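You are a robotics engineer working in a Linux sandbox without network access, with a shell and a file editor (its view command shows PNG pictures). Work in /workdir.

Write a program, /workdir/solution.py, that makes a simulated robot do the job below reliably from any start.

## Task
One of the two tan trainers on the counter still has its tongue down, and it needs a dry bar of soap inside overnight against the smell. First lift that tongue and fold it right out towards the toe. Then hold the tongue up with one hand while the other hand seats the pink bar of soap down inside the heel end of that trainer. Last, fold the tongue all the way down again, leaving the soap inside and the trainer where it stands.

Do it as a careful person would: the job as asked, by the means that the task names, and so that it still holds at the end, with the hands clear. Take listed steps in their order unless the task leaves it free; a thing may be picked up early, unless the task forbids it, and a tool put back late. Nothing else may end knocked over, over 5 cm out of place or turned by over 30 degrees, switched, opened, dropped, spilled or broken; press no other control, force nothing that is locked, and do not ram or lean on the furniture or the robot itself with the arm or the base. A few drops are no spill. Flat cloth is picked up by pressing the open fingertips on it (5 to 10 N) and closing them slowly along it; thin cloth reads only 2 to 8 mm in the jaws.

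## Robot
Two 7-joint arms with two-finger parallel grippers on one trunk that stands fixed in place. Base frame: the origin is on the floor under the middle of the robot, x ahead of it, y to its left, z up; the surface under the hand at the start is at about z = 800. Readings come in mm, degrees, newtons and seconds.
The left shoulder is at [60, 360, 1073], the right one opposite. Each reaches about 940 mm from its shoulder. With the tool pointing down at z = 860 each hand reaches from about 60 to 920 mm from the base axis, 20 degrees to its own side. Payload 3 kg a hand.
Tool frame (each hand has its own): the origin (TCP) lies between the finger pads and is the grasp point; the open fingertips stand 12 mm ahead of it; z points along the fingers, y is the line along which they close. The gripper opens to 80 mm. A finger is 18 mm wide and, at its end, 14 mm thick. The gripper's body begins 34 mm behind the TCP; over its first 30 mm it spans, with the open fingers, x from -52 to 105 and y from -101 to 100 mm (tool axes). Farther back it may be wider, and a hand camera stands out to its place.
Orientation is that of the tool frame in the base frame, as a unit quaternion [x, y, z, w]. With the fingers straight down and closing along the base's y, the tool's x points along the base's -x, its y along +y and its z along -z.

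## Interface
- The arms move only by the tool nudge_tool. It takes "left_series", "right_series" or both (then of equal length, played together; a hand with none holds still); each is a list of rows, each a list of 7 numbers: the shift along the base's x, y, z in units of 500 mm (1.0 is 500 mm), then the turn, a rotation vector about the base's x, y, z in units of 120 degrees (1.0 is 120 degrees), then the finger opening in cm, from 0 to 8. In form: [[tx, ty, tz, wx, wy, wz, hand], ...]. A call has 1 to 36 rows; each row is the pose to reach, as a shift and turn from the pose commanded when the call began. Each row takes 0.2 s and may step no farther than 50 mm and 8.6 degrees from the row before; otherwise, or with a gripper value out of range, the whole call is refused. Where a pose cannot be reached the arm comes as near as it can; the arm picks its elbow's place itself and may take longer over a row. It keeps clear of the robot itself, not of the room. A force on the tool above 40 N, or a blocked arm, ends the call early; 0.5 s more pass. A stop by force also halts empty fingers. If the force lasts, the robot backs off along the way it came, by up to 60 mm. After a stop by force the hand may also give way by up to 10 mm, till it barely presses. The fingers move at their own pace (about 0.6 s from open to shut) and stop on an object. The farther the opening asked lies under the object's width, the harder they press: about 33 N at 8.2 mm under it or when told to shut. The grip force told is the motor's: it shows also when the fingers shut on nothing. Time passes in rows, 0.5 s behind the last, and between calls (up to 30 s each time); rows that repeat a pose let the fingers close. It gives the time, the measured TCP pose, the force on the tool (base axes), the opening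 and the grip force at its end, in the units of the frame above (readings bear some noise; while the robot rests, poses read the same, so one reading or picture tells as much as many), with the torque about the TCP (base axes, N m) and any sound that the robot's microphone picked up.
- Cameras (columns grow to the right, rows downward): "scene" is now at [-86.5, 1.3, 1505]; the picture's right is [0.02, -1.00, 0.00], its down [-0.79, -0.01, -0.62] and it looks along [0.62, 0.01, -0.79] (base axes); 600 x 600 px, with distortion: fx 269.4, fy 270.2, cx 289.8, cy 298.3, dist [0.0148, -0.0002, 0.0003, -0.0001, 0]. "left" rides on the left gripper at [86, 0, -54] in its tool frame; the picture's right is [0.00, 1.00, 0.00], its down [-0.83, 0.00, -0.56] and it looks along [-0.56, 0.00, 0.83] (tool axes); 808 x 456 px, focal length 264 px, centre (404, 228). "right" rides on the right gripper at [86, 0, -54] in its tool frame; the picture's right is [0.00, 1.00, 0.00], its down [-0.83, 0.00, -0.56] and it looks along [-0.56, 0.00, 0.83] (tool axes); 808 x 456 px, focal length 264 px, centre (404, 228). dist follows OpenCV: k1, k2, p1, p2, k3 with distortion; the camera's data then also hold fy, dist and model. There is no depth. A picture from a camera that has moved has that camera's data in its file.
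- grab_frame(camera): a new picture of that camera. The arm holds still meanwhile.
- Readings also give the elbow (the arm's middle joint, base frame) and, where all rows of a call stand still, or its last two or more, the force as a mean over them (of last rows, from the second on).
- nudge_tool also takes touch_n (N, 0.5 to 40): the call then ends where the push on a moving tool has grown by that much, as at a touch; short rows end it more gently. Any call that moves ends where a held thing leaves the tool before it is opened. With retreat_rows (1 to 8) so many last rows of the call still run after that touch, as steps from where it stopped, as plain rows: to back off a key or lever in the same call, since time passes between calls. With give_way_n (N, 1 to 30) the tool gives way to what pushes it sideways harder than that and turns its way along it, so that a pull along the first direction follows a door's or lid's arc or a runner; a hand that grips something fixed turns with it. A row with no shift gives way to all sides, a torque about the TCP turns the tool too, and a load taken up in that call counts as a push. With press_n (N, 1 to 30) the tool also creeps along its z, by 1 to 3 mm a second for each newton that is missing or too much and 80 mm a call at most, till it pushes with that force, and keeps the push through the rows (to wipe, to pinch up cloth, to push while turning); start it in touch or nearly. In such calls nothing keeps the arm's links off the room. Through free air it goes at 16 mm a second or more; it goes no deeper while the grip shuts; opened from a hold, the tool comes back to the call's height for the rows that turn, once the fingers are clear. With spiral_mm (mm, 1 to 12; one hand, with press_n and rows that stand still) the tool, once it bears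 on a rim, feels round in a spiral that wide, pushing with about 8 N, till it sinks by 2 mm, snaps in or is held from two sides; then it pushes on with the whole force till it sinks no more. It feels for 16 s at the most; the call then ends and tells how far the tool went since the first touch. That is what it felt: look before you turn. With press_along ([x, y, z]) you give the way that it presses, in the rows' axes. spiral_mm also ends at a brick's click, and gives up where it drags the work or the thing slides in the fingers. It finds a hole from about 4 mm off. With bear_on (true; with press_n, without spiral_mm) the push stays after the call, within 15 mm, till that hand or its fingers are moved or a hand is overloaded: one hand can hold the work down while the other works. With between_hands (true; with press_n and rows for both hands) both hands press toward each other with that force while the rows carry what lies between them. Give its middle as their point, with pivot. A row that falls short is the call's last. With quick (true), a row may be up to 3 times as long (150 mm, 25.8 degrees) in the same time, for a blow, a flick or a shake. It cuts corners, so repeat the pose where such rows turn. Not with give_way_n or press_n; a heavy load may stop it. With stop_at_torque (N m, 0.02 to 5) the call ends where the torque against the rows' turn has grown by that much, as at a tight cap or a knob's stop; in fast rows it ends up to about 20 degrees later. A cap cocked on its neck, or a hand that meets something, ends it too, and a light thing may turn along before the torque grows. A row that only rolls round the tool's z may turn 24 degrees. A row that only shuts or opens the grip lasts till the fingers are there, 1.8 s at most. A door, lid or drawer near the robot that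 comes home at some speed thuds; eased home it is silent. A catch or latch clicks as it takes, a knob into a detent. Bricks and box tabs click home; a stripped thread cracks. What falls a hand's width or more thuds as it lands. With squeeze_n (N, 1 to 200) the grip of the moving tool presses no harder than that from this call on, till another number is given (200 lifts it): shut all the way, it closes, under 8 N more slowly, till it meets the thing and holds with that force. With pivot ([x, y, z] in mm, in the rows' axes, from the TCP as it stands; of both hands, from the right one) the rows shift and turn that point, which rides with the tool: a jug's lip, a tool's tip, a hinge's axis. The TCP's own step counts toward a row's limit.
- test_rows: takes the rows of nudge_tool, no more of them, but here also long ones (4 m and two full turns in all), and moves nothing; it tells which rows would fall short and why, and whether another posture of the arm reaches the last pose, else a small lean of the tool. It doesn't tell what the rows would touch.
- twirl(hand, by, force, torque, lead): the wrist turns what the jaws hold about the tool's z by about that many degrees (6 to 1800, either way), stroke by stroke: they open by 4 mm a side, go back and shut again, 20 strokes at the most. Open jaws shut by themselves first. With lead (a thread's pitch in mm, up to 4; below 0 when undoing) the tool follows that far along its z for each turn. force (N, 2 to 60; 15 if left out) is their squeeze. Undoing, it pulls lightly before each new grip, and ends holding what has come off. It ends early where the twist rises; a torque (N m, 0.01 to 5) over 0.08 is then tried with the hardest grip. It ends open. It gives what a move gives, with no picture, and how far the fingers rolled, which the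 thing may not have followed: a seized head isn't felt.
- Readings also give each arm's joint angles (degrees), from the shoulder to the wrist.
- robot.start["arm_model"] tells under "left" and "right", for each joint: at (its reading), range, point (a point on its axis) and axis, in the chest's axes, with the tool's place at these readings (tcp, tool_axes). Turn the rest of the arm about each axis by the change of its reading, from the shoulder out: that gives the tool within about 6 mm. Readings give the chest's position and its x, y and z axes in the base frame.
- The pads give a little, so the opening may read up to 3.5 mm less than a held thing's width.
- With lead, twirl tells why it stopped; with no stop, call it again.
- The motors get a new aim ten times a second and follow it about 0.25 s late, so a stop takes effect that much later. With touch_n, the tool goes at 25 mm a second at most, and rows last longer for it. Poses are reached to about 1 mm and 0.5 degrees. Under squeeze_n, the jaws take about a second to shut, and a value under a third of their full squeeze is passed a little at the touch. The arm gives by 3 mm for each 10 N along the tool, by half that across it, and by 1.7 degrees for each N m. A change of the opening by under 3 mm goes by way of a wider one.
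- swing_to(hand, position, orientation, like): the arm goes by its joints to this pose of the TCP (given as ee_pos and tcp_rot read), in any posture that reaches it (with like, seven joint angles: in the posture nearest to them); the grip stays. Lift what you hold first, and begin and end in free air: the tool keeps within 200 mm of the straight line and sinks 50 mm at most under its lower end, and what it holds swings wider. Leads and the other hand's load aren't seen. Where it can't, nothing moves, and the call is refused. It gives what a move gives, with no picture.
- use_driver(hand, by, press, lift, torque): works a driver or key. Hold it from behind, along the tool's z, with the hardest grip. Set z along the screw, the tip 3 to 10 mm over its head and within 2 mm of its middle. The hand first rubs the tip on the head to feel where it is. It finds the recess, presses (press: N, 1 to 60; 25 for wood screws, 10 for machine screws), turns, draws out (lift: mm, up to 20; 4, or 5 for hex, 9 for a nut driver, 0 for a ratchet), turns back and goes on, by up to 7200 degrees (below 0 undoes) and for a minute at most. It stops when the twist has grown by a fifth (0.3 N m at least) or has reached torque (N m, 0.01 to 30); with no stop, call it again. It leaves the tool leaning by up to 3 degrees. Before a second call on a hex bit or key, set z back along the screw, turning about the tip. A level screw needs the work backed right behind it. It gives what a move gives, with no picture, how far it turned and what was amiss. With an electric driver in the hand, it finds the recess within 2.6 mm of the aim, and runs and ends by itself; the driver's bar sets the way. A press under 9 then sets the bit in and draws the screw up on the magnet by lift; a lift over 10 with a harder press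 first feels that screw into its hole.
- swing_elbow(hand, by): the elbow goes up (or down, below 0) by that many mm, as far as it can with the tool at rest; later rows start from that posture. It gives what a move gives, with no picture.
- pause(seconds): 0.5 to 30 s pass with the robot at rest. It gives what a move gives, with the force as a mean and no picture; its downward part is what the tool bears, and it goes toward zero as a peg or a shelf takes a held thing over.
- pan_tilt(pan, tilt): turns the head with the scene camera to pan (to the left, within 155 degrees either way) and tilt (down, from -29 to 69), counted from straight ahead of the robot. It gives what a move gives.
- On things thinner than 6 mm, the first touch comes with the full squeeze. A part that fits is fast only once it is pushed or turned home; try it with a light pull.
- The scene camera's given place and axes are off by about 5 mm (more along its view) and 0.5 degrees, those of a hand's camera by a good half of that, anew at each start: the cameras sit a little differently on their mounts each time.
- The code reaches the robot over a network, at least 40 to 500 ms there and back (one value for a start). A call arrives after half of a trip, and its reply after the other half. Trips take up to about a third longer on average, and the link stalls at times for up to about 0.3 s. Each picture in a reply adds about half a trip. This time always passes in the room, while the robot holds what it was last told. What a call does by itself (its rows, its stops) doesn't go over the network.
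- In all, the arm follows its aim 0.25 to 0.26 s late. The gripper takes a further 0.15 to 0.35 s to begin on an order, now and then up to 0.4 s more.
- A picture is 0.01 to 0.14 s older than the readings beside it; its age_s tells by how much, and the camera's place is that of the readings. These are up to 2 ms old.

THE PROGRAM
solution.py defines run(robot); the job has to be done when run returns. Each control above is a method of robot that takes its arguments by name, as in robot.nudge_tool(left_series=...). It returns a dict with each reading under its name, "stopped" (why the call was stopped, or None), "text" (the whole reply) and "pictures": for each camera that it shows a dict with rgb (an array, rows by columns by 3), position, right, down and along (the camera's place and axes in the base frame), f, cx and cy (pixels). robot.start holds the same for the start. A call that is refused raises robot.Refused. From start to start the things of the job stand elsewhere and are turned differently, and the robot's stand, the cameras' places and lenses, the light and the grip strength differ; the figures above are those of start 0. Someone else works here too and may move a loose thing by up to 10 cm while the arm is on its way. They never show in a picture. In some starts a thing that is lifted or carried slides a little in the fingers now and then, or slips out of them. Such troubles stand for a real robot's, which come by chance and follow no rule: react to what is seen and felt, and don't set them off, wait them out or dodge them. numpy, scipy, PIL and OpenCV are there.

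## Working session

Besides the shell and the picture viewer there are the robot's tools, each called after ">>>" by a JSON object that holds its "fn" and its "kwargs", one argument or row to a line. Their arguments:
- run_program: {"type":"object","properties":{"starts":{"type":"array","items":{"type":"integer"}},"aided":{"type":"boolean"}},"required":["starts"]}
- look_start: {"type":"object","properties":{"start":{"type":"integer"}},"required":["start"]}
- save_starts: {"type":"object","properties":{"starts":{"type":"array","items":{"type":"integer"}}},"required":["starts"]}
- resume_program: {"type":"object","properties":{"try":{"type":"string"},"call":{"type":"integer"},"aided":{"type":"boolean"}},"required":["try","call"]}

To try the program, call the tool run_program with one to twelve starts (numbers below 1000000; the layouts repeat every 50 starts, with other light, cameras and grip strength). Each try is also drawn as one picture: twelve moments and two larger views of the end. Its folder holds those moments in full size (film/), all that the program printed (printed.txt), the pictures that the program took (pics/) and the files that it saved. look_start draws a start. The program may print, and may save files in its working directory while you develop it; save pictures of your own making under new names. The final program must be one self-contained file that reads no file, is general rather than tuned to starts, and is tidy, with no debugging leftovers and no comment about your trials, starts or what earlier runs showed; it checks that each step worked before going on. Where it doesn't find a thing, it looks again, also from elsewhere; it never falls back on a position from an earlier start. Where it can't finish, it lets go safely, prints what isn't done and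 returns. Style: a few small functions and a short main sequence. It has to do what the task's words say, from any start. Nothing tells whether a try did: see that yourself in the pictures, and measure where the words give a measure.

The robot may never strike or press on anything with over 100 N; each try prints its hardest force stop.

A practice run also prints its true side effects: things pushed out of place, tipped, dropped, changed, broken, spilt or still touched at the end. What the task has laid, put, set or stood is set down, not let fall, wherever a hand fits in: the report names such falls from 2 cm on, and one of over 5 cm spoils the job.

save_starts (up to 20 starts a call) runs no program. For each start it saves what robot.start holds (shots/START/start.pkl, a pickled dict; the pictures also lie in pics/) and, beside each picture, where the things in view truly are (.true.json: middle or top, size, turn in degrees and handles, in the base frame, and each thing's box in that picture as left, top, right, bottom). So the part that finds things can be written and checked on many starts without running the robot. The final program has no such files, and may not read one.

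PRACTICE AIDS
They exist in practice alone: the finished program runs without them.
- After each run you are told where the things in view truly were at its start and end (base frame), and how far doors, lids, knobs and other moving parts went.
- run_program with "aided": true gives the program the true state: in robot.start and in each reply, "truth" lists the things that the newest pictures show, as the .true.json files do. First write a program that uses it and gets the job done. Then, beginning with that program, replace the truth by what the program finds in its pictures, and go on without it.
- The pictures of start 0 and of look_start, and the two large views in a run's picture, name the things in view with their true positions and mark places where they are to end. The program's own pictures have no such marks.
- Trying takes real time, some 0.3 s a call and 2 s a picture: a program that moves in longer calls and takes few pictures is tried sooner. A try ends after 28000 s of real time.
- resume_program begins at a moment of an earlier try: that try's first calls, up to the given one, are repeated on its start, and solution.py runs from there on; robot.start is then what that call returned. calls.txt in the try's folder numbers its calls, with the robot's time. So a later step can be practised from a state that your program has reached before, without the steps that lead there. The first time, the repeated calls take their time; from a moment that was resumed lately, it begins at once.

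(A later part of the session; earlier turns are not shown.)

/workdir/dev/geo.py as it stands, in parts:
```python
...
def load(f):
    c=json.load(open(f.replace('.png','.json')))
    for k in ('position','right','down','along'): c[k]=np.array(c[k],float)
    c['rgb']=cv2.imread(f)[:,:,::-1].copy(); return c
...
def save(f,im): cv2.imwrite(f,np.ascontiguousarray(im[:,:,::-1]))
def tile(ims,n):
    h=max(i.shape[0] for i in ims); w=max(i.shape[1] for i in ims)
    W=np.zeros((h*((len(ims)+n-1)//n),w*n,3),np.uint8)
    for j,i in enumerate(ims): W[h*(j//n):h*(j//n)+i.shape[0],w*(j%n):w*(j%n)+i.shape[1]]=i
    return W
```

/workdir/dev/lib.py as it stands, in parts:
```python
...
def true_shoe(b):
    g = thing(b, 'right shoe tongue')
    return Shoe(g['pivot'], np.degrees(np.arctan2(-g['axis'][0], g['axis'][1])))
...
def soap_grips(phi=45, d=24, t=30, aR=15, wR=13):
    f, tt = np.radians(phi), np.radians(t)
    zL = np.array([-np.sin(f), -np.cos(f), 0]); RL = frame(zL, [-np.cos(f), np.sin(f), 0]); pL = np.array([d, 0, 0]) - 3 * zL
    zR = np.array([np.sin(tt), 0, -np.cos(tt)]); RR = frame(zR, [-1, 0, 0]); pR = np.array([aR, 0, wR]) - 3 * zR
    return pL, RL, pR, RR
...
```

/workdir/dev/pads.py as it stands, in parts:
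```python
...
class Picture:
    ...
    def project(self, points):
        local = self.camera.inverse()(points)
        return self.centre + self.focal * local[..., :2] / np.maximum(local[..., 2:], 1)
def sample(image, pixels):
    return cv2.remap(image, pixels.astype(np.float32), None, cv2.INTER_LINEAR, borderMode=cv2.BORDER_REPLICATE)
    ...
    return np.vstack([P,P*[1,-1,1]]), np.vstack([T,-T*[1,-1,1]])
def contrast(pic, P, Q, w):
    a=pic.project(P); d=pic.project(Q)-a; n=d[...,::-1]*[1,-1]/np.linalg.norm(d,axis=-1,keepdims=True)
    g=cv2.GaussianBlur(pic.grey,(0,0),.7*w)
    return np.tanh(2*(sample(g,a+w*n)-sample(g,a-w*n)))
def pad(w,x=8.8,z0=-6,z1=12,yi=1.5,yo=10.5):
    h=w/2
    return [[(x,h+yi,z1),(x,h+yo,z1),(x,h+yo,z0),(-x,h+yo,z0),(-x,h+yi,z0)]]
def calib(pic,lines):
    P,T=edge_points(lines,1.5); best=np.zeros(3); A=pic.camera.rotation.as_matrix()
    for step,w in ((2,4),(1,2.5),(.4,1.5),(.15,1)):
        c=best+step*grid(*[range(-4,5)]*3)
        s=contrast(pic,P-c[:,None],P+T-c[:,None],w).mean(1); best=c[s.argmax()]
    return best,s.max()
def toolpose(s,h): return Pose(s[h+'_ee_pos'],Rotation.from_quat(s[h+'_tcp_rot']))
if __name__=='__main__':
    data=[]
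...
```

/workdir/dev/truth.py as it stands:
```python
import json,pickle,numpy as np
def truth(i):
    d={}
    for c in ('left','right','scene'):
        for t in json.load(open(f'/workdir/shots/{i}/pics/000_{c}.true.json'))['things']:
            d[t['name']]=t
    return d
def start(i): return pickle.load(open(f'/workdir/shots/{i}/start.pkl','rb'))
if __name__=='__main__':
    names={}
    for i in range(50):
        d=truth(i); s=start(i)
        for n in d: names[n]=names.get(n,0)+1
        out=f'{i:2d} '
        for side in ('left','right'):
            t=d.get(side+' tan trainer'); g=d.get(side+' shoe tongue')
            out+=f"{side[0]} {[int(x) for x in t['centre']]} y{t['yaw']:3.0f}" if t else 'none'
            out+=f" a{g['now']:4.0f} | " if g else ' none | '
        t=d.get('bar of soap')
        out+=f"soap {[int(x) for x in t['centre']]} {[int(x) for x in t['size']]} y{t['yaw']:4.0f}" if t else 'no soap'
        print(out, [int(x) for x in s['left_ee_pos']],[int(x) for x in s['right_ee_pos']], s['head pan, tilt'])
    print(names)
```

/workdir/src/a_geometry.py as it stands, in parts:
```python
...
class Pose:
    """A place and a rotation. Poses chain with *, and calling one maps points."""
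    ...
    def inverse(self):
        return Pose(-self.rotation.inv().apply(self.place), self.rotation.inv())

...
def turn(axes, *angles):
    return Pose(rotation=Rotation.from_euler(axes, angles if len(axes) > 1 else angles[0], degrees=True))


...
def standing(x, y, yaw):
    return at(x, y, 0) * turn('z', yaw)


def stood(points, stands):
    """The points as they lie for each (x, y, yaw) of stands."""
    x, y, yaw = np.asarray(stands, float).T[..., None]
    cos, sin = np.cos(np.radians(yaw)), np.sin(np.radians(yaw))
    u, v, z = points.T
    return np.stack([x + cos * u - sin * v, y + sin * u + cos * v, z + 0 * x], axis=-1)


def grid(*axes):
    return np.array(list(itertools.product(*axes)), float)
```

```bash
cd /workdir; cat runs/024_start0/pics/019_left.json | head -c 900; echo; cat > dev/pads2.py <<'E'
from pads import *
import glob
from scipy.optimize import minimize
# pictures with the camera taken as the frame: fit corners in the camera frame from two openings
A=Rotation.from_matrix(np.column_stack([[0,1,0],[-.8268,0,-.5625],[-.5625,0,.8268]]))
def nominal(f):
    d=geo.load(f); d=dict(d,position=np.array([86,0,-54.]),right=[0,1,0],down=[-.8268,0,-.5625],along=[-.5625,0,.8268]); return Picture(d)
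sets=[]
for r,w30 in ((0,(30.4,29.8)),(1,(29.4,30.2))):
    for h,w in zip(('left','right'),w30):
        fs=sorted(glob.glob(f'/workdir/runs/024_start{r}/pics/*{h}.png'))
        sets.append([(nominal(fs[0]),80),(nominal(fs[3]),80),(nominal(fs[-1]),30)])
def lines(C,w): return [C+[0,w/2,0]]
def ep(C,w,n=6):
    C=C+[0,w/2,0]; P=np.vstack([a+(b-a)*((np.arange(n)[:,None]+1)/(n+1)) for a,b in zip(C,C[1:])]); T=np.repeat(np.diff(C,axis=0),n,0)*.05
    return np.vstack([P,P*[1,-1,1]]), np.vstack([T,-T*[1,-1,1]])
def meas(pic,P,T,r=5):
    a=pic.project(P); d=pic.project(P+T)-a; n=d[...,::-1]*[1,-1]/np.linalg.norm(d,axis=-1,keepdims=True)
    g=cv2.GaussianBlur(pic.grey,(0,0),.8); o=np.arange(-r,r+.01,.1)
    X=a[:,None]+o[None,:,None]*n[:,None]; c=sample(g,X+.7*n[:,None])-sample(g,X-.7*n[:,None])
    c=cv2.GaussianBlur(c,(9,1),2)
    return a+o[c.argmax(1)][:,None]*n,n,c.max(1)
C=np.array([(9,1.5,12),(9,10.5,12),(9,10.5,-6),(-9,10.5,-6),(-9,1.5,-6)],float)
sh=np.array([calib(s[0][0],pad(80,x=9.3))[0] for s in sets]); print(sh)
for it in range(6):
    M=[[meas(p,*(lambda P,T:(P-sh[i],T))(*ep(C,w)),r=6 if it<3 else 2.5) for p,w in s] for i,s in enumerate(sets)]
    def res(x):
        c=x[:15].reshape(5,3); t=x[15:].reshape(-1,3); out=[]
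        for i,s in enumerate(sets):
            for (p,w),(q,n,k) in zip(s,M[i]): out.append(((p.project(ep(c,w)[0]-t[i])-q)*n).sum(1)*(k>.06))
        return np.r_[np.concatenate(out),50*(c[:2,2].mean()-12),50*(c[2,0]+c[3,0]),.3*(c[0]-c[1])[[0,2]],.3*(c[3]-c[4])[[0,2]],.01*(c-C).ravel()]
    s=least_squares(res,np.r_[C.ravel(),sh.ravel()],loss='soft_l1',f_scale=.3); C=s.x[:15].reshape(5,3); sh=s.x[15:].reshape(-1,3)
    print(np.median(np.abs(s.fun)))
print(C); print(sh+[86,0,-54])
E
cd dev; python3 pads2.py
```

```text
{"position": [489.1, -17.3, 1038.1], "right": [-0.1284, 0.9107, 0.3926], "down": [0.832, -0.1165, 0.5424], "along": [0.5397, 0.3962, -0.7427], "f": 264.5, "cx": 404.0, "cy": 228.0, "age_s": 0.048}
[[ 4.6   0.15 -7.55]
 [ 5.75  0.4  -4.4 ]
 [ 0.75 -0.4  -2.6 ]
 [ 6.6  -0.75 -1.6 ]]
0.13079509766066055
0.1389847900056928
0.053998678094719865
0.07963316282788868
0.0818432506379265
0.09640976903892123
[[  8.63   5.1   11.81]
 [  8.83   9.61  12.19]
 [ 10.42   8.84  -3.1 ]
 [-10.42   7.    -4.87]
 [-11.01  -0.14  -5.19]]
[[ 88.54   0.1  -56.9 ]
 [ 89.6    0.35 -54.03]
 [ 84.98  -0.44 -52.27]
 [ 90.37  -0.69 -51.38]]
```

```bash
cd /workdir; cat > dev/pads3.py <<'E'
from pads import *
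import pickle
C=np.array([(8.7,3,12),(8.8,9.6,12),(10.4,8.9,-3.3),(-10.4,7.1,-4.9),(-10.6,0.5,-5)],float)
R=[]
for i in range(50):
    s=start(i)
    for h in ('left','right'):
        p=Picture(s['pictures'][h],toolpose(s,h).inverse()); t,sc=calib(p,[C+[0,s[h+'_gripper_width']/2,0]])
        R.append([*t,sc,*p.camera.place])
R=np.array(R)
for k in (0,1):
    r=R[k::2]; print('shift mean',r[:,:4].mean(0),'sd',r[:,:4].std(0),'given',r[:,4:].mean(0),r[:,4:].std(0),'true',(r[:,4:]+r[:,:3]).mean(0),(r[:,4:]+r[:,:3]).std(0), 'min score',r[:,3].min())
    print([np.corrcoef(r[:,4+j],r[:,4+j]+r[:,j])[0,1].round(2) for j in range(3)])
print(R[:16]); print(np.abs(R[:,:3]).max(0))
E
cd dev; python3 pads3.py
```

```text
shift mean [ 0.3  -0.42 -0.48  0.47] sd [2.88 2.08 2.67 0.04] given [ 86.51   0.32 -52.53] [0.99 0.94 0.29] true [ 86.81  -0.1  -53.01] [2.47 1.57 2.63] min score 0.38441774249076843
[np.float64(-0.25), np.float64(-0.32), np.float64(-0.08)]
shift mean [1.25 0.45 1.58 0.51] sd [2.16 1.61 2.41 0.04] given [ 86.02   0.07 -54.97] [0.49 0.43 0.31] true [ 87.27   0.52 -53.39] [2.05 1.58 2.33] min score 0.41845715045928955
[np.float64(-0.13), np.float64(0.06), np.float64(-0.22)]
[[  1.    -0.45  -4.75   0.45  87.6    0.6  -52.2 ]
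 [  4.     0.15   1.15   0.58  85.5    0.2  -55.2 ]
 [ -2.85  -0.85   0.     0.49  87.8    0.3  -52.3 ]
 [  4.6   -1.     3.55   0.62  85.8    0.3  -55.  ]
 [  3.15  -3.25  -0.55   0.51  84.6    0.9  -52.2 ]
 [  2.     1.4    3.15   0.48  86.2   -0.8  -55.2 ]
 [ -2.75   1.25   1.15   0.49  87.3   -0.6  -52.8 ]
 [  0.     0.45   6.15   0.52  86.2    0.6  -55.1 ]
 [  6.1   -2.    -0.45   0.42  85.     0.3  -52.6 ]
 [ -0.85   0.4    4.4    0.56  86.5   -0.7  -55.  ]
 [  1.     1.4    0.15   0.54  86.5   -1.47 -52.3 ]
 [  2.5   -0.25  -4.4    0.51  86.5    0.4  -54.9 ]
 [  2.75  -3.     1.     0.51  85.5    1.5  -51.9 ]
 [  1.     1.6   -1.15   0.48  85.7   -0.6  -55.2 ]
 [  4.25  -0.85  -3.     0.47  85.6    1.1  -52.6 ]
 [  3.25   0.85   1.25   0.51  86.    -0.4  -55.1 ]]
[7.15 5.   7.45]
```

```bash
cd /workdir; cat > dev/shoe1.py <<'E'
from pads import *
import glob, truth
PAD=np.array([(7.7,3,11.2),(7.8,9.6,11.2),(9.4,8.9,-4.1),(-11.4,7.1,-5.7),(-11.6,.5,-5.8)])
def views(run,i):
    s=start(i); piv=truth.truth(i)['right shoe tongue']['pivot']; S=standing(piv[0],piv[1],8); out={}
    for h in ('left','right'):
        p=Picture(s['pictures'][h],toolpose(s,h).inverse()); t,sc=calib(p,[PAD+[0,40,0]])
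        tc=p.camera.rotation.inv().apply(t); out[h]=[]
        for f in sorted(glob.glob(f'/workdir/runs/{run}_start{i}/pics/*{h}.png'))[1:]:
            q=Picture(geo.load(f),S.inverse()); q.camera=q.camera*Pose(tc); out[h].append(q)
    return out
def ortho(p,z,ur=(-230,30),vr=(-70,70),s=5):
    V,U=np.meshgrid(np.arange(vr[0],vr[1],1/s),np.arange(ur[0],ur[1],1/s))
    im=sample(p.rgb,p.project(np.stack([U,V,U*0+z],-1))); im=np.clip(im/np.percentile(p.rgb,85),0,1)**.7*255
    im=im.astype(np.uint8); g=im.copy()
    for a in range(ur[0],ur[1],10): cv2.line(g,(0,(a-ur[0])*s),(im.shape[1],(a-ur[0])*s),(255,0,0) if a%50==0 else (0,160,255),1); cv2.putText(g,str(a),(0,(a-ur[0])*s-2),0,.4,(255,0,0))
    for a in range(vr[0],vr[1],10): cv2.line(g,((a-vr[0])*s,0),((a-vr[0])*s,im.shape[0]),(255,0,0) if a%50==0 else (0,160,255),1)
    return cv2.addWeighted(im,.6,g,.4,0)
if __name__=='__main__':
    V=views('024',1)
    geo.save('m.png',geo.tile([ortho(V['right'][0],910),ortho(V['right'][1],910)],2))
E
cd dev; python3 shoe1.py
```

```text
(no output)
```

View /workdir/dev/m.png

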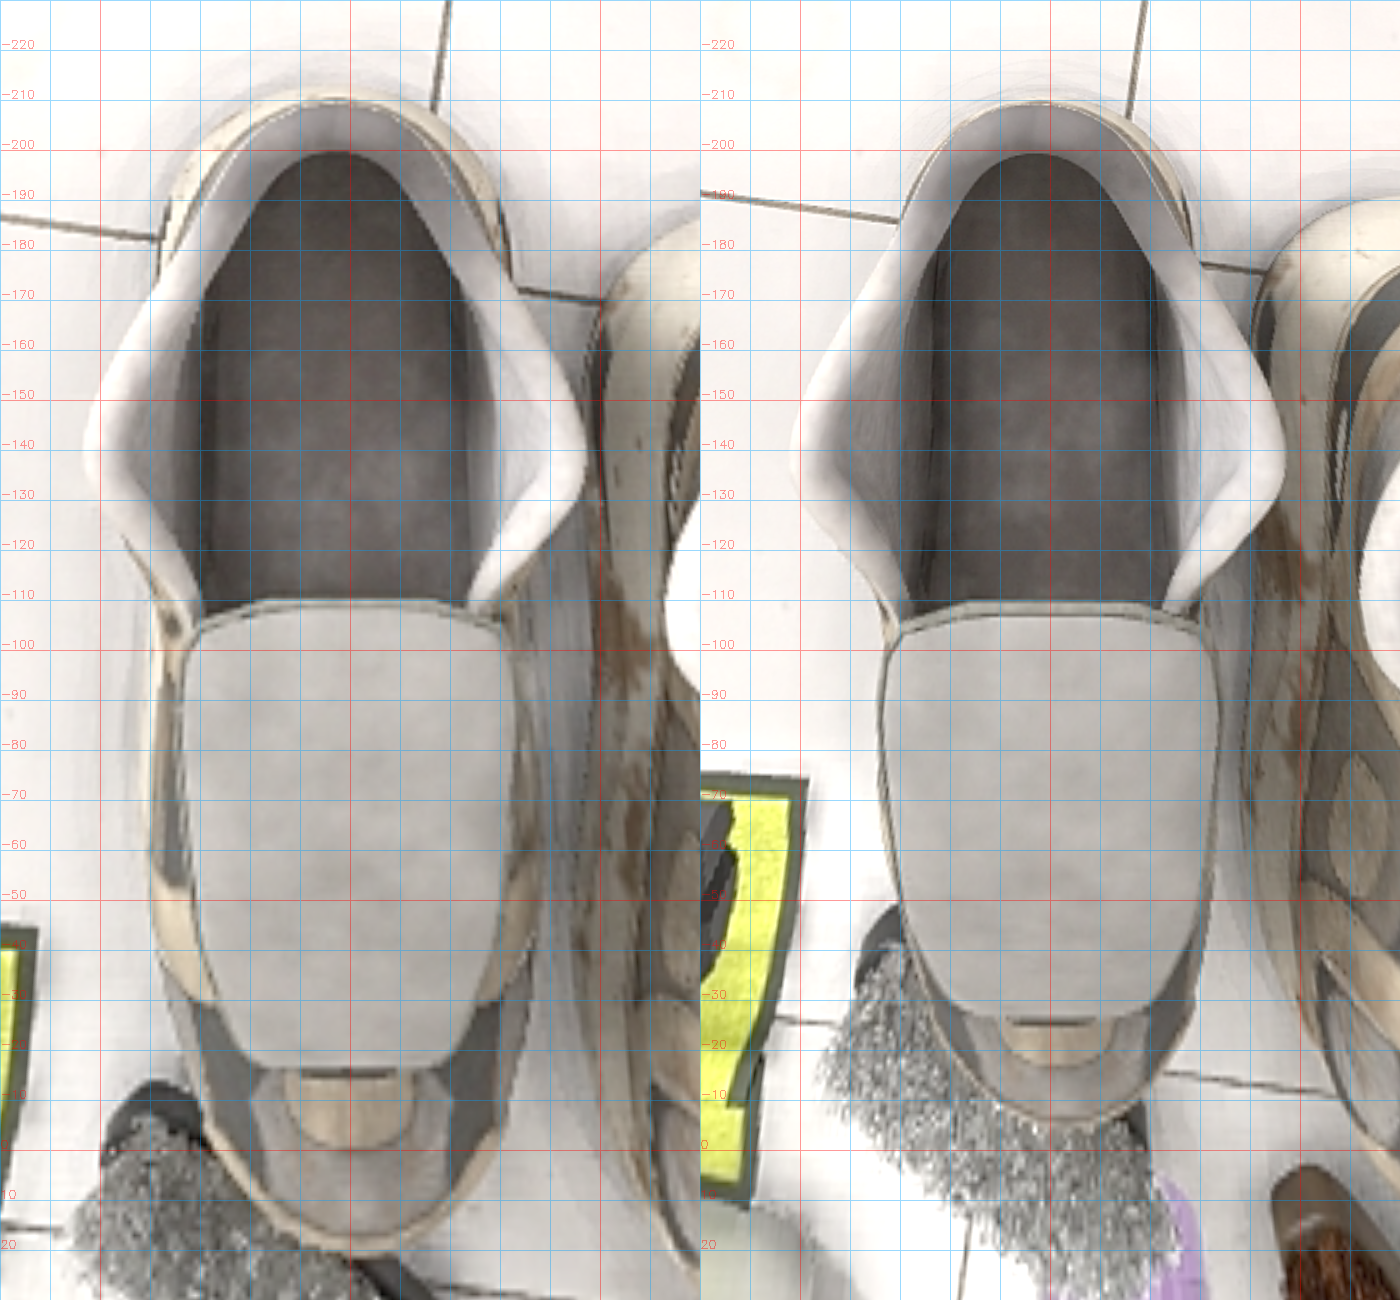

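```bash
cd /workdir; cat > dev/shoe2.py <<'E'
from shoe1 import *
L=dict(
 arc=[(-172,-29,905),(-186,-21,908),(-196,-13,910),(-199.5,-2.5,910),(-196,8,910),(-186,15,908),(-172,22,905)],
 thr_r=[(-110,-30,908),(-126,-38,908)], thr_l=[(-126,33,908),(-110,24,908)],
 tip=[(-108,23,910),(-110,8,912),(-110,-15,912),(-107,-28,910)],
 side_r=[(-98,-33,911),(-75,-33,909),(-48,-29,904),(-28,-24,897),(-10,-20,893)][::1],
 side_l=[(-10,20,893),(-28,25,897),(-48,30,904),(-75,33,909),(-98,33,911)],
 heel=[(-190,-27,914),(-204,-17,919),(-209.5,-2.5,921),(-204,12,919),(-190,22,914)])
L={k:np.array(v,float) for k,v in L.items()}
def ep(C,n=4):
    return np.vstack([a+(b-a)*((np.arange(n)[:,None]+.5)/n) for a,b in zip(C,C[1:])]), np.repeat(np.diff(C,axis=0),n,0)*.02
def meas(pic,P,T,r):
    a=pic.project(P); d=pic.project(P+T)-a; n=d[...,::-1]*[1,-1]/np.linalg.norm(d,axis=-1,keepdims=True)
    g=cv2.GaussianBlur(pic.grey,(0,0),1); o=np.arange(-r,r+.01,.1)
    X=a[:,None]+o[None,:,None]*n[:,None]; c=sample(g,X+1.2*n[:,None])-sample(g,X-1.2*n[:,None])
    c=cv2.GaussianBlur(c,(9,1),2)
    return a+o[c.argmax(1)][:,None]*n,n,c.max(1)*((c.argmax(1)>0)&(c.argmax(1)<len(o)-1))
if __name__=='__main__':
  cams=[v for i in (0,1) for v in views('024',i).values()]
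  pics=[(i,p) for i,v in enumerate(cams) for p in v[:4]]
  st=np.zeros((4,3)); keys=list(L); cut=np.cumsum([len(L[k]) for k in keys])[:-1]; X0=np.vstack(list(L.values())); X=X0.copy()
  def pts(X):
    e=[ep(c) for c in np.split(X,cut)]; return np.vstack([a for a,b in e]),np.vstack([b for a,b in e])
  for it in range(6):
    P,T=pts(X); M=[]
    for j,(i,p) in enumerate(pics):
        a=stood(P,[st[i]])[0]; M.append(meas(p,a,stood(P+T,[st[i]])[0]-a,5 if it<3 else 2.5))
    def res(x):
        c=x[:X.size].reshape(-1,3); s=x[X.size:].reshape(-1,3); P=pts(c)[0]
        out=[((p.project(stood(P,[s[i]])[0])-q)*n).sum(1)*(k>.03)*(1 if j%4<2 else .3) for j,((i,p),(q,n,k)) in enumerate(zip(pics,M))]
        return np.r_[np.concatenate(out),30*s.mean(0),.15*(c-X0).ravel()]
    s=least_squares(res,np.r_[X.ravel(),st.ravel()],loss='soft_l1',f_scale=.3); X=s.x[:X.size].reshape(-1,3); st=s.x[X.size:].reshape(-1,3)
  print('stands',st, 'heel',stood(np.array([[-140,0,0.]]),st)[:,0])
  K=np.array([m[2] for m in M]); e=np.cumsum([(len(L[k])-1)*4 for k in keys])[:-1]
  for k,c,kk in zip(keys,np.split(X,cut),np.split(K,e,axis=1)): print(k,c.round(1).tolist(),'\n    contrast',kk[1::4].mean(1),kk[1::4].reshape(4,-1,4).mean((0,2)))
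  ims=[]
  for i,p in pics[1::4]:
    im=cv2.resize(p.rgb[30:400,280:530],None,fx=1.6,fy=1.6).astype(np.uint8).copy()
    for q in p.project(stood(pts(X)[0],[st[i]])[0]): cv2.circle(im,tuple(((q-[280,30]+.5)*1.6).astype(int)),1,(255,0,0),-1)
    ims.append(im)
  geo.save('m.png',geo.tile(ims,4))
E
cd dev; python3 shoe2.py
```

```text
stands [[ 0.17 -0.23 -0.06]
 [ 0.03 -0.07  0.09]
 [-0.01  0.64  0.05]
 [-0.19 -0.34 -0.09]] heel [[-139.83   -0.09    0.  ]
 [-139.97   -0.29    0.  ]
 [-140.01    0.51    0.  ]
 [-140.19   -0.13    0.  ]]
arc [[-173.0, -28.5, 897.2], [-191.6, -16.7, 909.2], [-197.3, -10.7, 918.8], [-199.6, -1.9, 919.8], [-196.8, 6.1, 918.5], [-190.4, 12.2, 908.3], [-173.9, 22.4, 898.6]] 
    contrast [0.13 0.15 0.12 0.15] [0.18 0.14 0.1  0.1  0.13 0.19]
thr_r [[-110.1, -30.3, 904.6], [-125.9, -38.5, 906.3]] 
    contrast [0.21 0.16 0.19 0.13] [0.17]
thr_l [[-126.3, 32.7, 906.3], [-109.9, 24.6, 904.6]] 
    contrast [0.17 0.24 0.19 0.24] [0.21]
tip [[-107.5, 22.7, 909.6], [-110.4, 16.1, 911.0], [-110.3, -16.4, 910.7], [-106.6, -27.9, 910.4]] 
    contrast [0.21 0.22 0.26 0.24] [0.18 0.23 0.29]
side_r [[-98.1, -32.1, 910.0], [-75.9, -34.5, 904.5], [-51.3, -31.5, 904.4], [-38.7, -29.3, 905.1], [-10.2, -25.7, 891.9]] 
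    contrast [0.12 0.14 0.11 0.19] [0.15 0.13 0.12 0.15]
side_l [[-10.0, 25.5, 892.4], [-31.4, 28.7, 901.7], [-46.3, 31.2, 904.6], [-85.5, 33.4, 910.8], [-97.9, 32.0, 911.0]] 
    contrast [0.12 0.15 0.14 0.16] [0.21 0.14 0.11 0.13]
heel [[-198.2, -26.1, 906.2], [-205.9, -15.0, 917.6], [-208.9, -1.3, 922.7], [-203.9, 13.7, 921.0], [-192.3, 24.3, 913.8]] 
    contrast [0.21 0.24 0.16 0.21] [0.19 0.25 0.22 0.16]
```

View /workdir/dev/m.png

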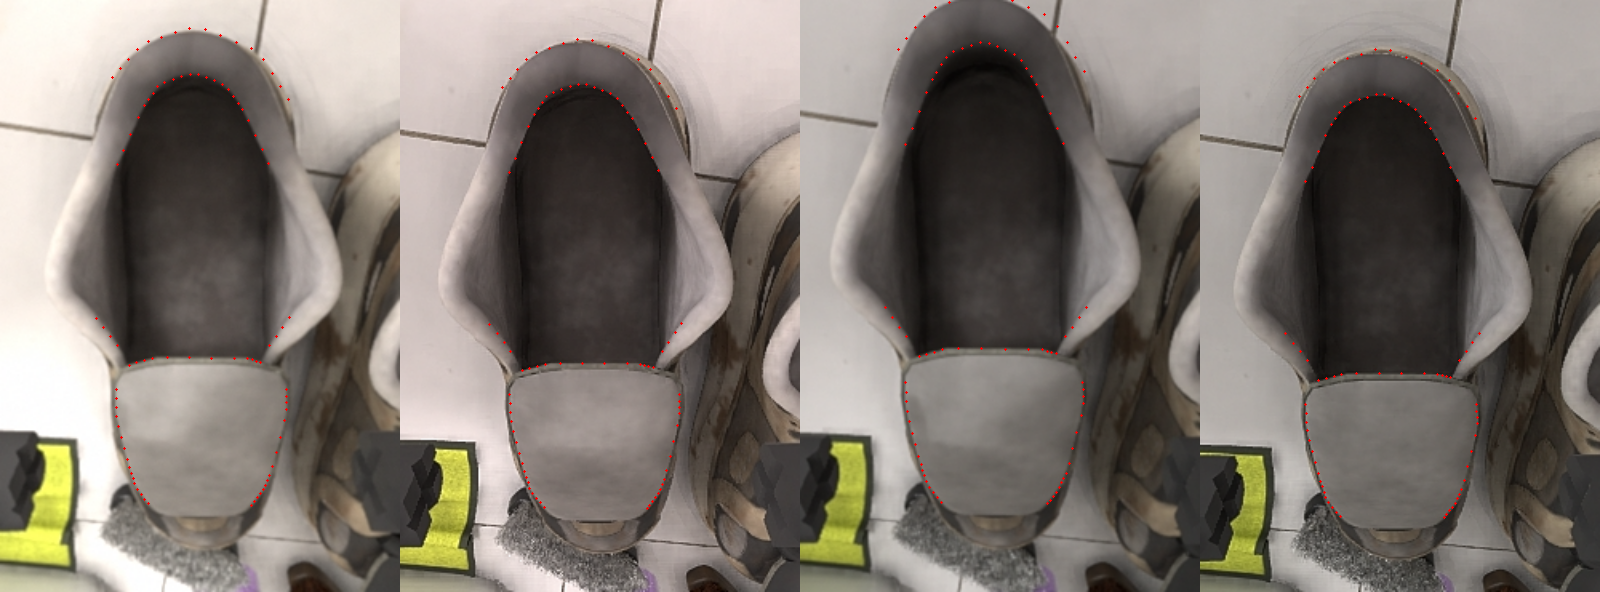

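```bash
cd /workdir; cat > dev/coarse.py <<'E'
from pads import *
import truth,time
def scene(i):
    d=start(i)['pictures']['scene']; p=Picture(d); k1=d['dist'][0]
    def project(points):
        l=p.camera.inverse()(points); x=l[...,:2]/np.maximum(l[...,2:],1)
        return p.centre+p.focal*x*(1+k1*(x*x).sum(-1,keepdims=True))
    p.project=project; return p
M=np.array([(-95,0,914,.7),(-95,20,913,.7),(-70,0,911,.7),(-70,20,910,.7),(-45,0,905,.7),(-45,18,904,.7),(-22,10,897,.7),
 (-122,0,905,.2),(-122,16,905,.2),(-145,0,905,.2),(-145,20,905,.2),(-168,8,905,.2),
 (-140,46,908,.8),(-162,37,903,.8),(-122,35,906,.8),(-10,34,875,.4),(-45,42,870,.4),
 (-208,0,890,.5),(-212,0,858,.2),(-208,20,860,.2),(-220,0,820,.7),(-212,26,820,.7),(-250,0,800,1),(-245,40,800,1),(-215,66,800,.9)],float)
def full(M):
    F=np.vstack([M,(M*[1,-1,1,1])[M[:,1]>0]]); F[F[:,0]<-110,1]-=2.5; return F
def ncc(p,F,st,blur):
    g=cv2.GaussianBlur(p.grey,(0,0),blur); out=[]
    t=F[:,3]-F[:,3].mean(); t/=np.linalg.norm(t)
    for part in np.array_split(st,len(st)//20000+1):
        s=sample(g,p.project(stood(F[:,:3],part))); s=s-s.mean(1,keepdims=True)
        out.append(s@t/np.sqrt((s*s).sum(1)+.1))
    return np.concatenate(out)
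if __name__=='__main__':
  P=[scene(i) for i in range(50)]; T=[]
  for i in range(50):
    g=truth.truth(i)['right shoe tongue']; T.append([*g['pivot'][:2],np.degrees(np.arctan2(-g['axis'][0],g['axis'][1]))])
  T=np.array(T); F=full(M)
  for it in range(2):
    A=[];S=[]
    for p,t in zip(P,T):
        st=t+grid(range(-24,25,2),range(-20,21,2),[0]); b=st[ncc(p,F,st,1).argmax()]; A.append(b-t)
        S.append(sample(cv2.GaussianBlur(p.grey,(0,0),1),p.project(stood(F[:,:3],[b])))[0])
    F[:,3]=np.mean(S,0); print('offset',np.mean(A,0),np.std(A,0))
  print(np.c_[F,np.std(S,0)])
  n=len(M); M2=M.copy(); M2[:,3]=F[:n,3]; M2[M[:,1]>0,3]=(F[:n,3][M[:,1]>0]+F[n:,3])/2; M2[:,3]=M2[:,3].round(1); print(M2.tolist())
  F=full(M2); st=grid(range(480,900,8),range(-250,350,8),range(-48,61,6)); print(len(st)); t0=time.time()
  for i in range(0,50):
    s=ncc(P[i],F,st,1.2); b=st[s.argmax()]; far=np.hypot(*(st[:,:2]-b[:2]).T)>60
    print(i,b-T[i],s.max().round(2),s[far].max().round(2),st[far][s[far].argmax()]-T[i]) if i%5==0 or s.max()-s[far].max()<.15 or np.abs(b-T[i]).max()>16 else 0
  print((time.time()-t0)/50)
E
cd dev; python3 coarse.py
```

```text
offset [8.28 1.04 0.  ] [7.42 6.   0.  ]
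offset [8.68 1.16 0.  ] [7.5  5.93 0.  ]
[[ -95.      0.    914.      0.75    0.04]
 [ -95.     20.    913.      0.74    0.04]
 [ -70.      0.    911.      0.74    0.04]
 [ -70.     20.    910.      0.74    0.04]
 [ -45.      0.    905.      0.72    0.04]
 [ -45.     18.    904.      0.72    0.04]
 [ -22.     10.    897.      0.7     0.04]
 [-122.     -2.5   905.      0.18    0.01]
 [-122.     13.5   905.      0.17    0.01]
 [-145.     -2.5   905.      0.23    0.02]
 [-145.     17.5   905.      0.21    0.02]
 [-168.      5.5   905.      0.3     0.03]
 [-140.     43.5   908.      0.75    0.04]
 [-162.     34.5   903.      0.47    0.06]
 [-122.     32.5   906.      0.62    0.05]
 [ -10.     34.    875.      0.49    0.05]
 [ -45.     42.    870.      0.29    0.04]
 [-208.     -2.5   890.      0.58    0.03]
 [-212.     -2.5   858.      0.25    0.02]
 [-208.     17.5   860.      0.21    0.02]
 [-220.     -2.5   820.      0.74    0.03]
 [-212.     23.5   820.      0.64    0.03]
 [-250.     -2.5   800.      0.82    0.03]
 [-245.     37.5   800.      0.83    0.04]
 [-215.     63.5   800.      0.82    0.04]
 [ -95.    -20.    913.      0.72    0.04]
 [ -70.    -20.    910.      0.76    0.05]
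 [ -45.    -18.    904.      0.74    0.05]
 [ -22.    -10.    897.      0.71    0.04]
 [-122.    -18.5   905.      0.17    0.01]
 [-145.    -22.5   905.      0.17    0.02]
 [-168.    -10.5   905.      0.28    0.04]
 [-140.    -48.5   908.      0.78    0.04]
 [-162.    -39.5   903.      0.53    0.04]
 [-122.    -37.5   906.      0.61    0.04]
 [ -10.    -34.    875.      0.59    0.05]
 [ -45.    -42.    870.      0.54    0.07]
 [-208.    -22.5   860.      0.35    0.03]
 [-212.    -28.5   820.      0.77    0.04]
 [-245.    -42.5   800.      0.87    0.04]
 [-215.    -68.5   800.      0.86    0.04]]
[[-95.0, 0.0, 914.0, 0.8], [-95.0, 20.0, 913.0, 0.7], [-70.0, 0.0, 911.0, 0.7], [-70.0, 20.0, 910.0, 0.7], [-45.0, 0.0, 905.0, 0.7], [-45.0, 18.0, 904.0, 0.7], [-22.0, 10.0, 897.0, 0.7], [-122.0, 0.0, 905.0, 0.2], [-122.0, 16.0, 905.0, 0.2], [-145.0, 0.0, 905.0, 0.2], [-145.0, 20.0, 905.0, 0.2], [-168.0, 8.0, 905.0, 0.3], [-140.0, 46.0, 908.0, 0.8], [-162.0, 37.0, 903.0, 0.5], [-122.0, 35.0, 906.0, 0.6], [-10.0, 34.0, 875.0, 0.5], [-45.0, 42.0, 870.0, 0.4], [-208.0, 0.0, 890.0, 0.6], [-212.0, 0.0, 858.0, 0.3], [-208.0, 20.0, 860.0, 0.3], [-220.0, 0.0, 820.0, 0.7], [-212.0, 26.0, 820.0, 0.7], [-250.0, 0.0, 800.0, 0.8], [-245.0, 40.0, 800.0, 0.8], [-215.0, 66.0, 800.0, 0.8]]
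75525
0 [10.   13.    3.95] 0.93 0.77 [ 18.   -51.   -20.05]
5 [18.   -1.   -2.05] 0.93 0.79 [ 10.   -65.   -26.05]
8 [18.    5.   -2.05] 0.93 0.75 [ 2.   69.   21.95]
10 [ 8.    3.   -2.05] 0.93 0.77 [-8.   67.   21.95]
13 [18.   13.    3.95] 0.93 0.73 [ 18.   -51.   -20.05]
14 [-8.    5.    3.95] 0.93 0.8 [ -8.   -59.   -20.05]
15 [-6.    5.   -2.05] 0.92 0.78 [ 186.   -227.    -20.05]
16 [24.   -3.   -2.05] 0.93 0.76 [ 8.   61.   21.95]
17 [ 18.   -11.    -2.05] 0.93 0.77 [ 10.   -75.   -26.05]
20 [24.    5.    3.95] 0.92 0.77 [ 24.   -59.   -20.05]
24 [10.   11.   -2.05] 0.93 0.78 [-6.   75.   21.95]
25 [18.    5.    3.95] 0.93 0.77 [ 18.   -59.   -20.05]
28 [18.   19.    3.95] 0.95 0.76 [-6.   75.   27.95]
30 [ 10.   -13.    -2.05] 0.95 0.8 [-6.   51.   21.95]
31 [24.   -1.   -2.05] 0.93 0.75 [ 0.   71.   27.95]
32 [ 8.   21.    3.95] 0.92 0.76 [  8.   -43.   -20.05]
34 [24.    5.   -2.05] 0.94 0.78 [ 8.   69.   21.95]
35 [4.   3.   3.95] 0.93 0.76 [ 196.   -253.    -20.05]
36 [26.   -9.   -2.05] 0.93 0.79 [ 18.   -73.   -26.05]
38 [ 4.   -1.   -2.05] 0.92 0.79 [ -4.   -65.   -26.05]
39 [ 18.   -11.    -2.05] 0.93 0.76 [ 10.   -75.   -26.05]
40 [12.   -3.   -2.05] 0.92 0.74 [ -4.   -83.   -32.05]
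41 [12.   -1.   -2.05] 0.93 0.78 [  4.   -65.   -26.05]
42 [18.   15.    3.95] 0.93 0.78 [ 18.   -49.   -20.05]
45 [-4.    5.    3.95] 0.94 0.76 [ -4.   -59.   -20.05]
49 [ 8. 10.  2.] 0.93 0.78 [  8. -54. -22.]
0.8387660169601441
```

```bash
cd /workdir; cat > dev/pink.py <<'E'
import sys; sys.path.insert(0,'/workdir/dev')
import geo,glob,numpy as np,cv2
def pink(rgb):
    f=cv2.GaussianBlur(rgb.astype(np.float32),(0,0),.8)+8
    g=f.mean(2); lo,hi=np.percentile(g,(60,90)); w=np.median(f[(g>=lo)&(g<=hi)],axis=0)
    l=np.log(f/w); return l[...,0]-l[...,1], l[...,2]-l[...,1], l.mean(2)
fs=['shots/%d/pics/000_scene.png'%i for i in (1,2)]+['runs/015_start16/pics/010_left.png','runs/015_start16/pics/023_left.png','runs/015_start16/pics/031_right.png','runs/019_start16/pics/066_right.png']+sorted(glob.glob('runs/023_start16/pics/*right.png'))[-1:]+sorted(glob.glob('runs/013_start0/pics/*right.png'))[-1:]
ims=[]
for f in fs:
    rgb=geo.load(f)['rgb']; r,b,l=pink(rgb)
    m=(r>.17)&(b>.05*r-.02)&(b<.8*r)&(r<.9)
    n,lab,st,c=cv2.connectedComponentsWithStats(m.astype(np.uint8))
    for k in np.argsort(-st[1:,4])[:3]+1:
        s=lab==k; print(f,st[k],'r',np.percentile(r[s],(5,50,95)).round(2),'b',np.percentile(b[s],(5,50,95)).round(2),'l',np.percentile(l[s],(5,50,95)).round(2))
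    v=rgb.copy(); e=cv2.morphologyEx(m.astype(np.uint8),cv2.MORPH_GRADIENT,np.ones((2,2)))>0; v[e]=(0,255,0); ims.append(v[:456] if 'scene' not in f else v[80:536])
geo.save('dev/m.png',cv2.resize(geo.tile(ims,2),None,fx=.85,fy=.85,interpolation=cv2.INTER_AREA))
E
python3 dev/pink.py
```

```text
shots/1/pics/000_scene.png [344 366  27  29 518] r [0.2  0.3  0.34] b [0.06 0.1  0.12] l [-0.59 -0.21 -0.12]
shots/1/pics/000_scene.png [286 251  12   2  13] r [0.19 0.25 0.3 ] b [-0.    0.04  0.13] l [-0.73 -0.62 -0.5 ]
shots/2/pics/000_scene.png [276 322  21  18 273] r [0.19 0.3  0.35] b [0.05 0.1  0.12] l [-0.55 -0.28 -0.16]
shots/2/pics/000_scene.png [484  34  25  24  65] r [0.18 0.33 0.51] b [0.   0.01 0.02] l [-0.79 -0.31 -0.01]
shots/2/pics/000_scene.png [511  36   6  11  16] r [0.26 0.38 0.47] b [-0.    0.    0.01] l [-0.16 -0.08  0.01]
runs/015_start16/pics/010_left.png [  331   150   161   247 32586] r [0.25 0.29 0.35] b [0.08 0.1  0.12] l [-0.8  -0.27 -0.08]
runs/015_start16/pics/023_left.png [  339   150   152   247 27040] r [0.25 0.33 0.37] b [0.07 0.11 0.12] l [-1.03 -0.59 -0.41]
runs/015_start16/pics/031_right.png [  338   171   139   232 27067] r [0.25 0.34 0.36] b [0.09 0.12 0.13] l [-0.56 -0.43 -0.24]
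runs/015_start16/pics/031_right.png [217 388  36  22  49] r [0.24 0.3  0.35] b [0.03 0.12 0.21] l [-0.43 -0.37 -0.27]
runs/019_start16/pics/066_right.png [  337   167   139   234 27296] r [0.23 0.34 0.36] b [0.08 0.13 0.14] l [-0.55 -0.32 -0.18]
runs/023_start16/pics/094_right.png [  310    73   121   129 11632] r [0.22 0.31 0.35] b [0.06 0.11 0.13] l [-1.46 -0.81 -0.66]
runs/023_start16/pics/094_right.png [401 377  30   7  39] r [0.23 0.31 0.37] b [0.01 0.12 0.21] l [-1.37 -0.47 -0.26]
runs/023_start16/pics/094_right.png [310 158   2   3   4] r [0.17 0.18 0.19] b [0.04 0.04 0.06] l [-2.1  -2.09 -2.08]
runs/013_start0/pics/137_right.png [ 368  121   70  100 5921] r [0.23 0.33 0.36] b [0.05 0.1  0.12] l [-1.3  -0.64 -0.47]
runs/013_start0/pics/137_right.png [401 396  21   6  21] r [0.2  0.26 0.35] b [-0.    0.05  0.17] l [-0.44 -0.38 -0.26]
runs/013_start0/pics/137_right.png [424 396  19   5  19] r [0.25 0.31 0.36] b [0.02 0.1  0.17] l [-0.5  -0.46 -0.4 ]
```

View /workdir/dev/m.png

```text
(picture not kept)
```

```bash
cd /workdir
cat > dev/soap1.py <<'E'
from shoe1 import *
from lib import soap_grips
def pink(rgb):
    f=cv2.GaussianBlur(rgb,(0,0),.8)+8
    g=f.mean(2); lo,hi=np.percentile(g,(60,90)); w=np.median(f[(g>=lo)&(g<=hi)],axis=0)
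    l=np.log(f/w); r,b=l[...,0]-l[...,1], l[...,2]-l[...,1]
    m=(r>.18)&(b>.1*r)&(b<.7*r)&(r<.7)
    c=max(cv2.findContours(m.astype(np.uint8),cv2.RETR_EXTERNAL,cv2.CHAIN_APPROX_NONE)[0],key=cv2.contourArea)[:,0]
    return c.astype(float)
def gauge(P,sh):
    a,b,c,p,q=sh
    return ((np.abs(P[...,0]/a)**p+np.abs(P[...,1]/b)**p)**(q/p)+np.abs(P[...,2]/c)**q)**(1/q)
def miss(pic,px,pose,sh):
    C=pose.inverse()*pic.camera; d=C.rotation.apply(np.c_[(px-pic.centre)/pic.focal,np.ones(len(px))]); d/=np.linalg.norm(d,axis=1)[:,None]
    t=-(d@C.place)[:,None]+np.linspace(-45,45,61); P=C.place+t[...,None]*d[:,None]; g=gauge(P,sh); k=g.argmin(1); i=np.arange(len(k))
    Q=P[i,k]; lat=np.linalg.norm(Q-(Q*d).sum(1)[:,None]*d,axis=1)
    return (1-1/g[i,k])*lat
s=start(16); mount={}
for h in ('left','right'):
    p=Picture(s['pictures'][h],toolpose(s,h).inverse()); t,sc=calib(p,[PAD+[0,40,0]]); mount[h]=Pose(p.camera.place+t,p.camera.rotation); print(h,mount[h].place)
def held(f,h):
    p=Picture(geo.load('/workdir/runs/'+f)); p.camera=mount[h]; return p
pL,RL,pR,RR=soap_grips(); F=turn('x',-90)   # own soap frame: x long, y width, z top face
GL=Pose(pL,RL).inverse()*F; GR=Pose(pR,RR).inverse()*F
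obs=[(held('015_start16/pics/010_left.png','left'),GL),(held('015_start16/pics/014_left.png','left'),GL),(held('015_start16/pics/031_right.png','right'),GR),(held('019_start16/pics/066_right.png','right'),GR)]
px=[pink(p.rgb)[::6] for p,_ in obs]
def pose(G,x): return G*Pose(x[:3],Rotation.from_rotvec(np.radians(x[3:])))
def res(x,fix):
    sh=np.r_[43.5,28.5,15,x[3:5]] if fix else x[:5]
    return np.concatenate([miss(p,c,pose(G,x[5+6*k:11+6*k]),sh) for k,((p,G),c) in enumerate(zip(obs,px))]+[.1*x[5:]])
for fix in (1,0):
    r=least_squares(res,np.r_[43.5,28.5,15,3.5,3,np.zeros(24)],args=(fix,),loss='soft_l1',f_scale=.4,diff_step=1e-3)
    print(r.x[:5],np.sqrt(np.mean(r.fun**2)),np.median(np.abs(r.fun))); print(r.x[5:].reshape(-1,6))
E
cd dev; python3 soap1.py
```

```text
left [ 84.7   -2.85 -53.65]
right [ 86.95   0.15 -51.95]
[26.86 35.61 35.55  2.97  4.04] 0.7781854739488739 0.32484479300810215
[[ -1.57   0.26  -3.04 -14.01  -1.79  -1.5 ]
 [ -1.51  -0.79  -3.43  16.63  -1.6    0.02]
 [  0.2    1.67   0.44  -4.58  -0.67  -0.13]
 [ -0.56   3.17  -0.38  -4.89   0.39   3.45]]
[10.25  6.27  3.97  3.36  2.5 ] 0.712045638803303 0.07827753125332515
[[  2.67  -2.22  76.65  -0.87  -3.94  -0.88]
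 [  2.7   -2.31  76.66   1.37  -3.32  -0.82]
 [-67.88 -12.9    0.23  -4.3   -0.59   1.77]
 [-68.03 -12.72   0.24  -4.61  -1.26   2.54]]
```

```bash
cd /workdir; python3 - <<'E'
s=open('dev/soap1.py').read()
s=s[:s.index('def res(x,fix)')]+'''
D=np.array([[np.cos(a),np.sin(a)] for a in np.linspace(0,2*np.pi,36,endpoint=False)]).T
sp=lambda x,e:np.sign(x)*np.abs(x)**e
A,B=np.meshgrid(np.linspace(0,2*np.pi,96,endpoint=False)+.01,np.linspace(-1.5,1.5,31))
def superell(a,b,c,e1,e2): return np.stack([a*sp(np.cos(A),e1)*sp(np.cos(B),e2),b*sp(np.sin(A),e1)*sp(np.cos(B),e2),c*sp(np.sin(B),e2)],-1).reshape(-1,3)
def rr(a,b,c,r,e2):
    k=sp(np.cos(B),e2); return np.stack([k*(np.sign(np.cos(A))*(a-r)+r*np.cos(A)),k*(np.sign(np.sin(A))*(b-r)+r*np.sin(A)),c*sp(np.sin(B),e2)],-1).reshape(-1,3)
def box(a,b,c,r,rz):
    return np.stack([np.sign(np.cos(A))*(a-r)+(r-rz+rz*np.cos(B))*np.cos(A),np.sign(np.sin(A))*(b-r)+(r-rz+rz*np.cos(B))*np.sin(A),np.sign(B)*(c-rz)+rz*np.sin(B)],-1).reshape(-1,3)
px=[pink(p.rgb) for p,_ in obs]
for f,x0 in ((superell,[.55,.6]),(rr,[22,.6]),(box,[22,12])):
  def res(x):
    M=f(43.5,*x[:4])
    return np.concatenate([((p.project(pose(G,x[4+6*k:10+6*k])(M))@D).max(0)-(c@D).max(0)-.3) for k,((p,G),c) in enumerate(zip(obs,px))]+[.15*x[4:]])
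  r=least_squares(res,np.r_[28.5,15,x0,np.zeros(24)],loss='soft_l1',f_scale=1)
  print(f.__name__,r.x[:4],np.sqrt(np.mean(r.fun[:144]**2)),np.median(np.abs(r.fun[:144]))); print(r.x[4:].reshape(-1,6))
'''
open('dev/soap2.py','w').write(s)
E
cd dev; python3 soap2.py
```

```text
left [ 84.7   -2.85 -53.65]
right [ 86.95   0.15 -51.95]
superell [28.2  16.43  0.69  0.67] 1.2049731818903846 0.4717644535729903
[[ -3.16  -0.42   0.67  -0.95  -8.25  -1.52]
 [ -3.97  -0.87   1.93   1.32 -12.03  -1.22]
 [ -2.05   2.54   0.82  -4.34  -1.54   4.45]
 [ -2.7    3.14   1.56  -4.62  -3.94   4.68]]
rr [26.45 16.53 22.85  0.67] 0.8785721383914361 0.37500396890321214
[[ -3.57  -0.44   1.66  -0.82 -10.41  -1.53]
 [ -3.99  -0.85   2.49   1.42 -12.27  -0.97]
 [ -2.31   3.13   0.67  -4.45  -1.25   6.24]
 [ -3.     3.96   1.4   -4.72  -3.71   7.22]]
box [26.87 13.32 23.13 10.36] 0.8730069558321171 0.40500701130716266
[[ -3.28  -0.41   0.4   -0.88  -9.28  -1.46]
 [ -3.7   -0.83   1.24   1.34 -11.25  -1.04]
 [ -1.51   0.69   0.85  -4.34  -1.48  -1.72]
 [ -2.09   1.72   0.85  -5.02  -2.16  -0.1 ]]
```

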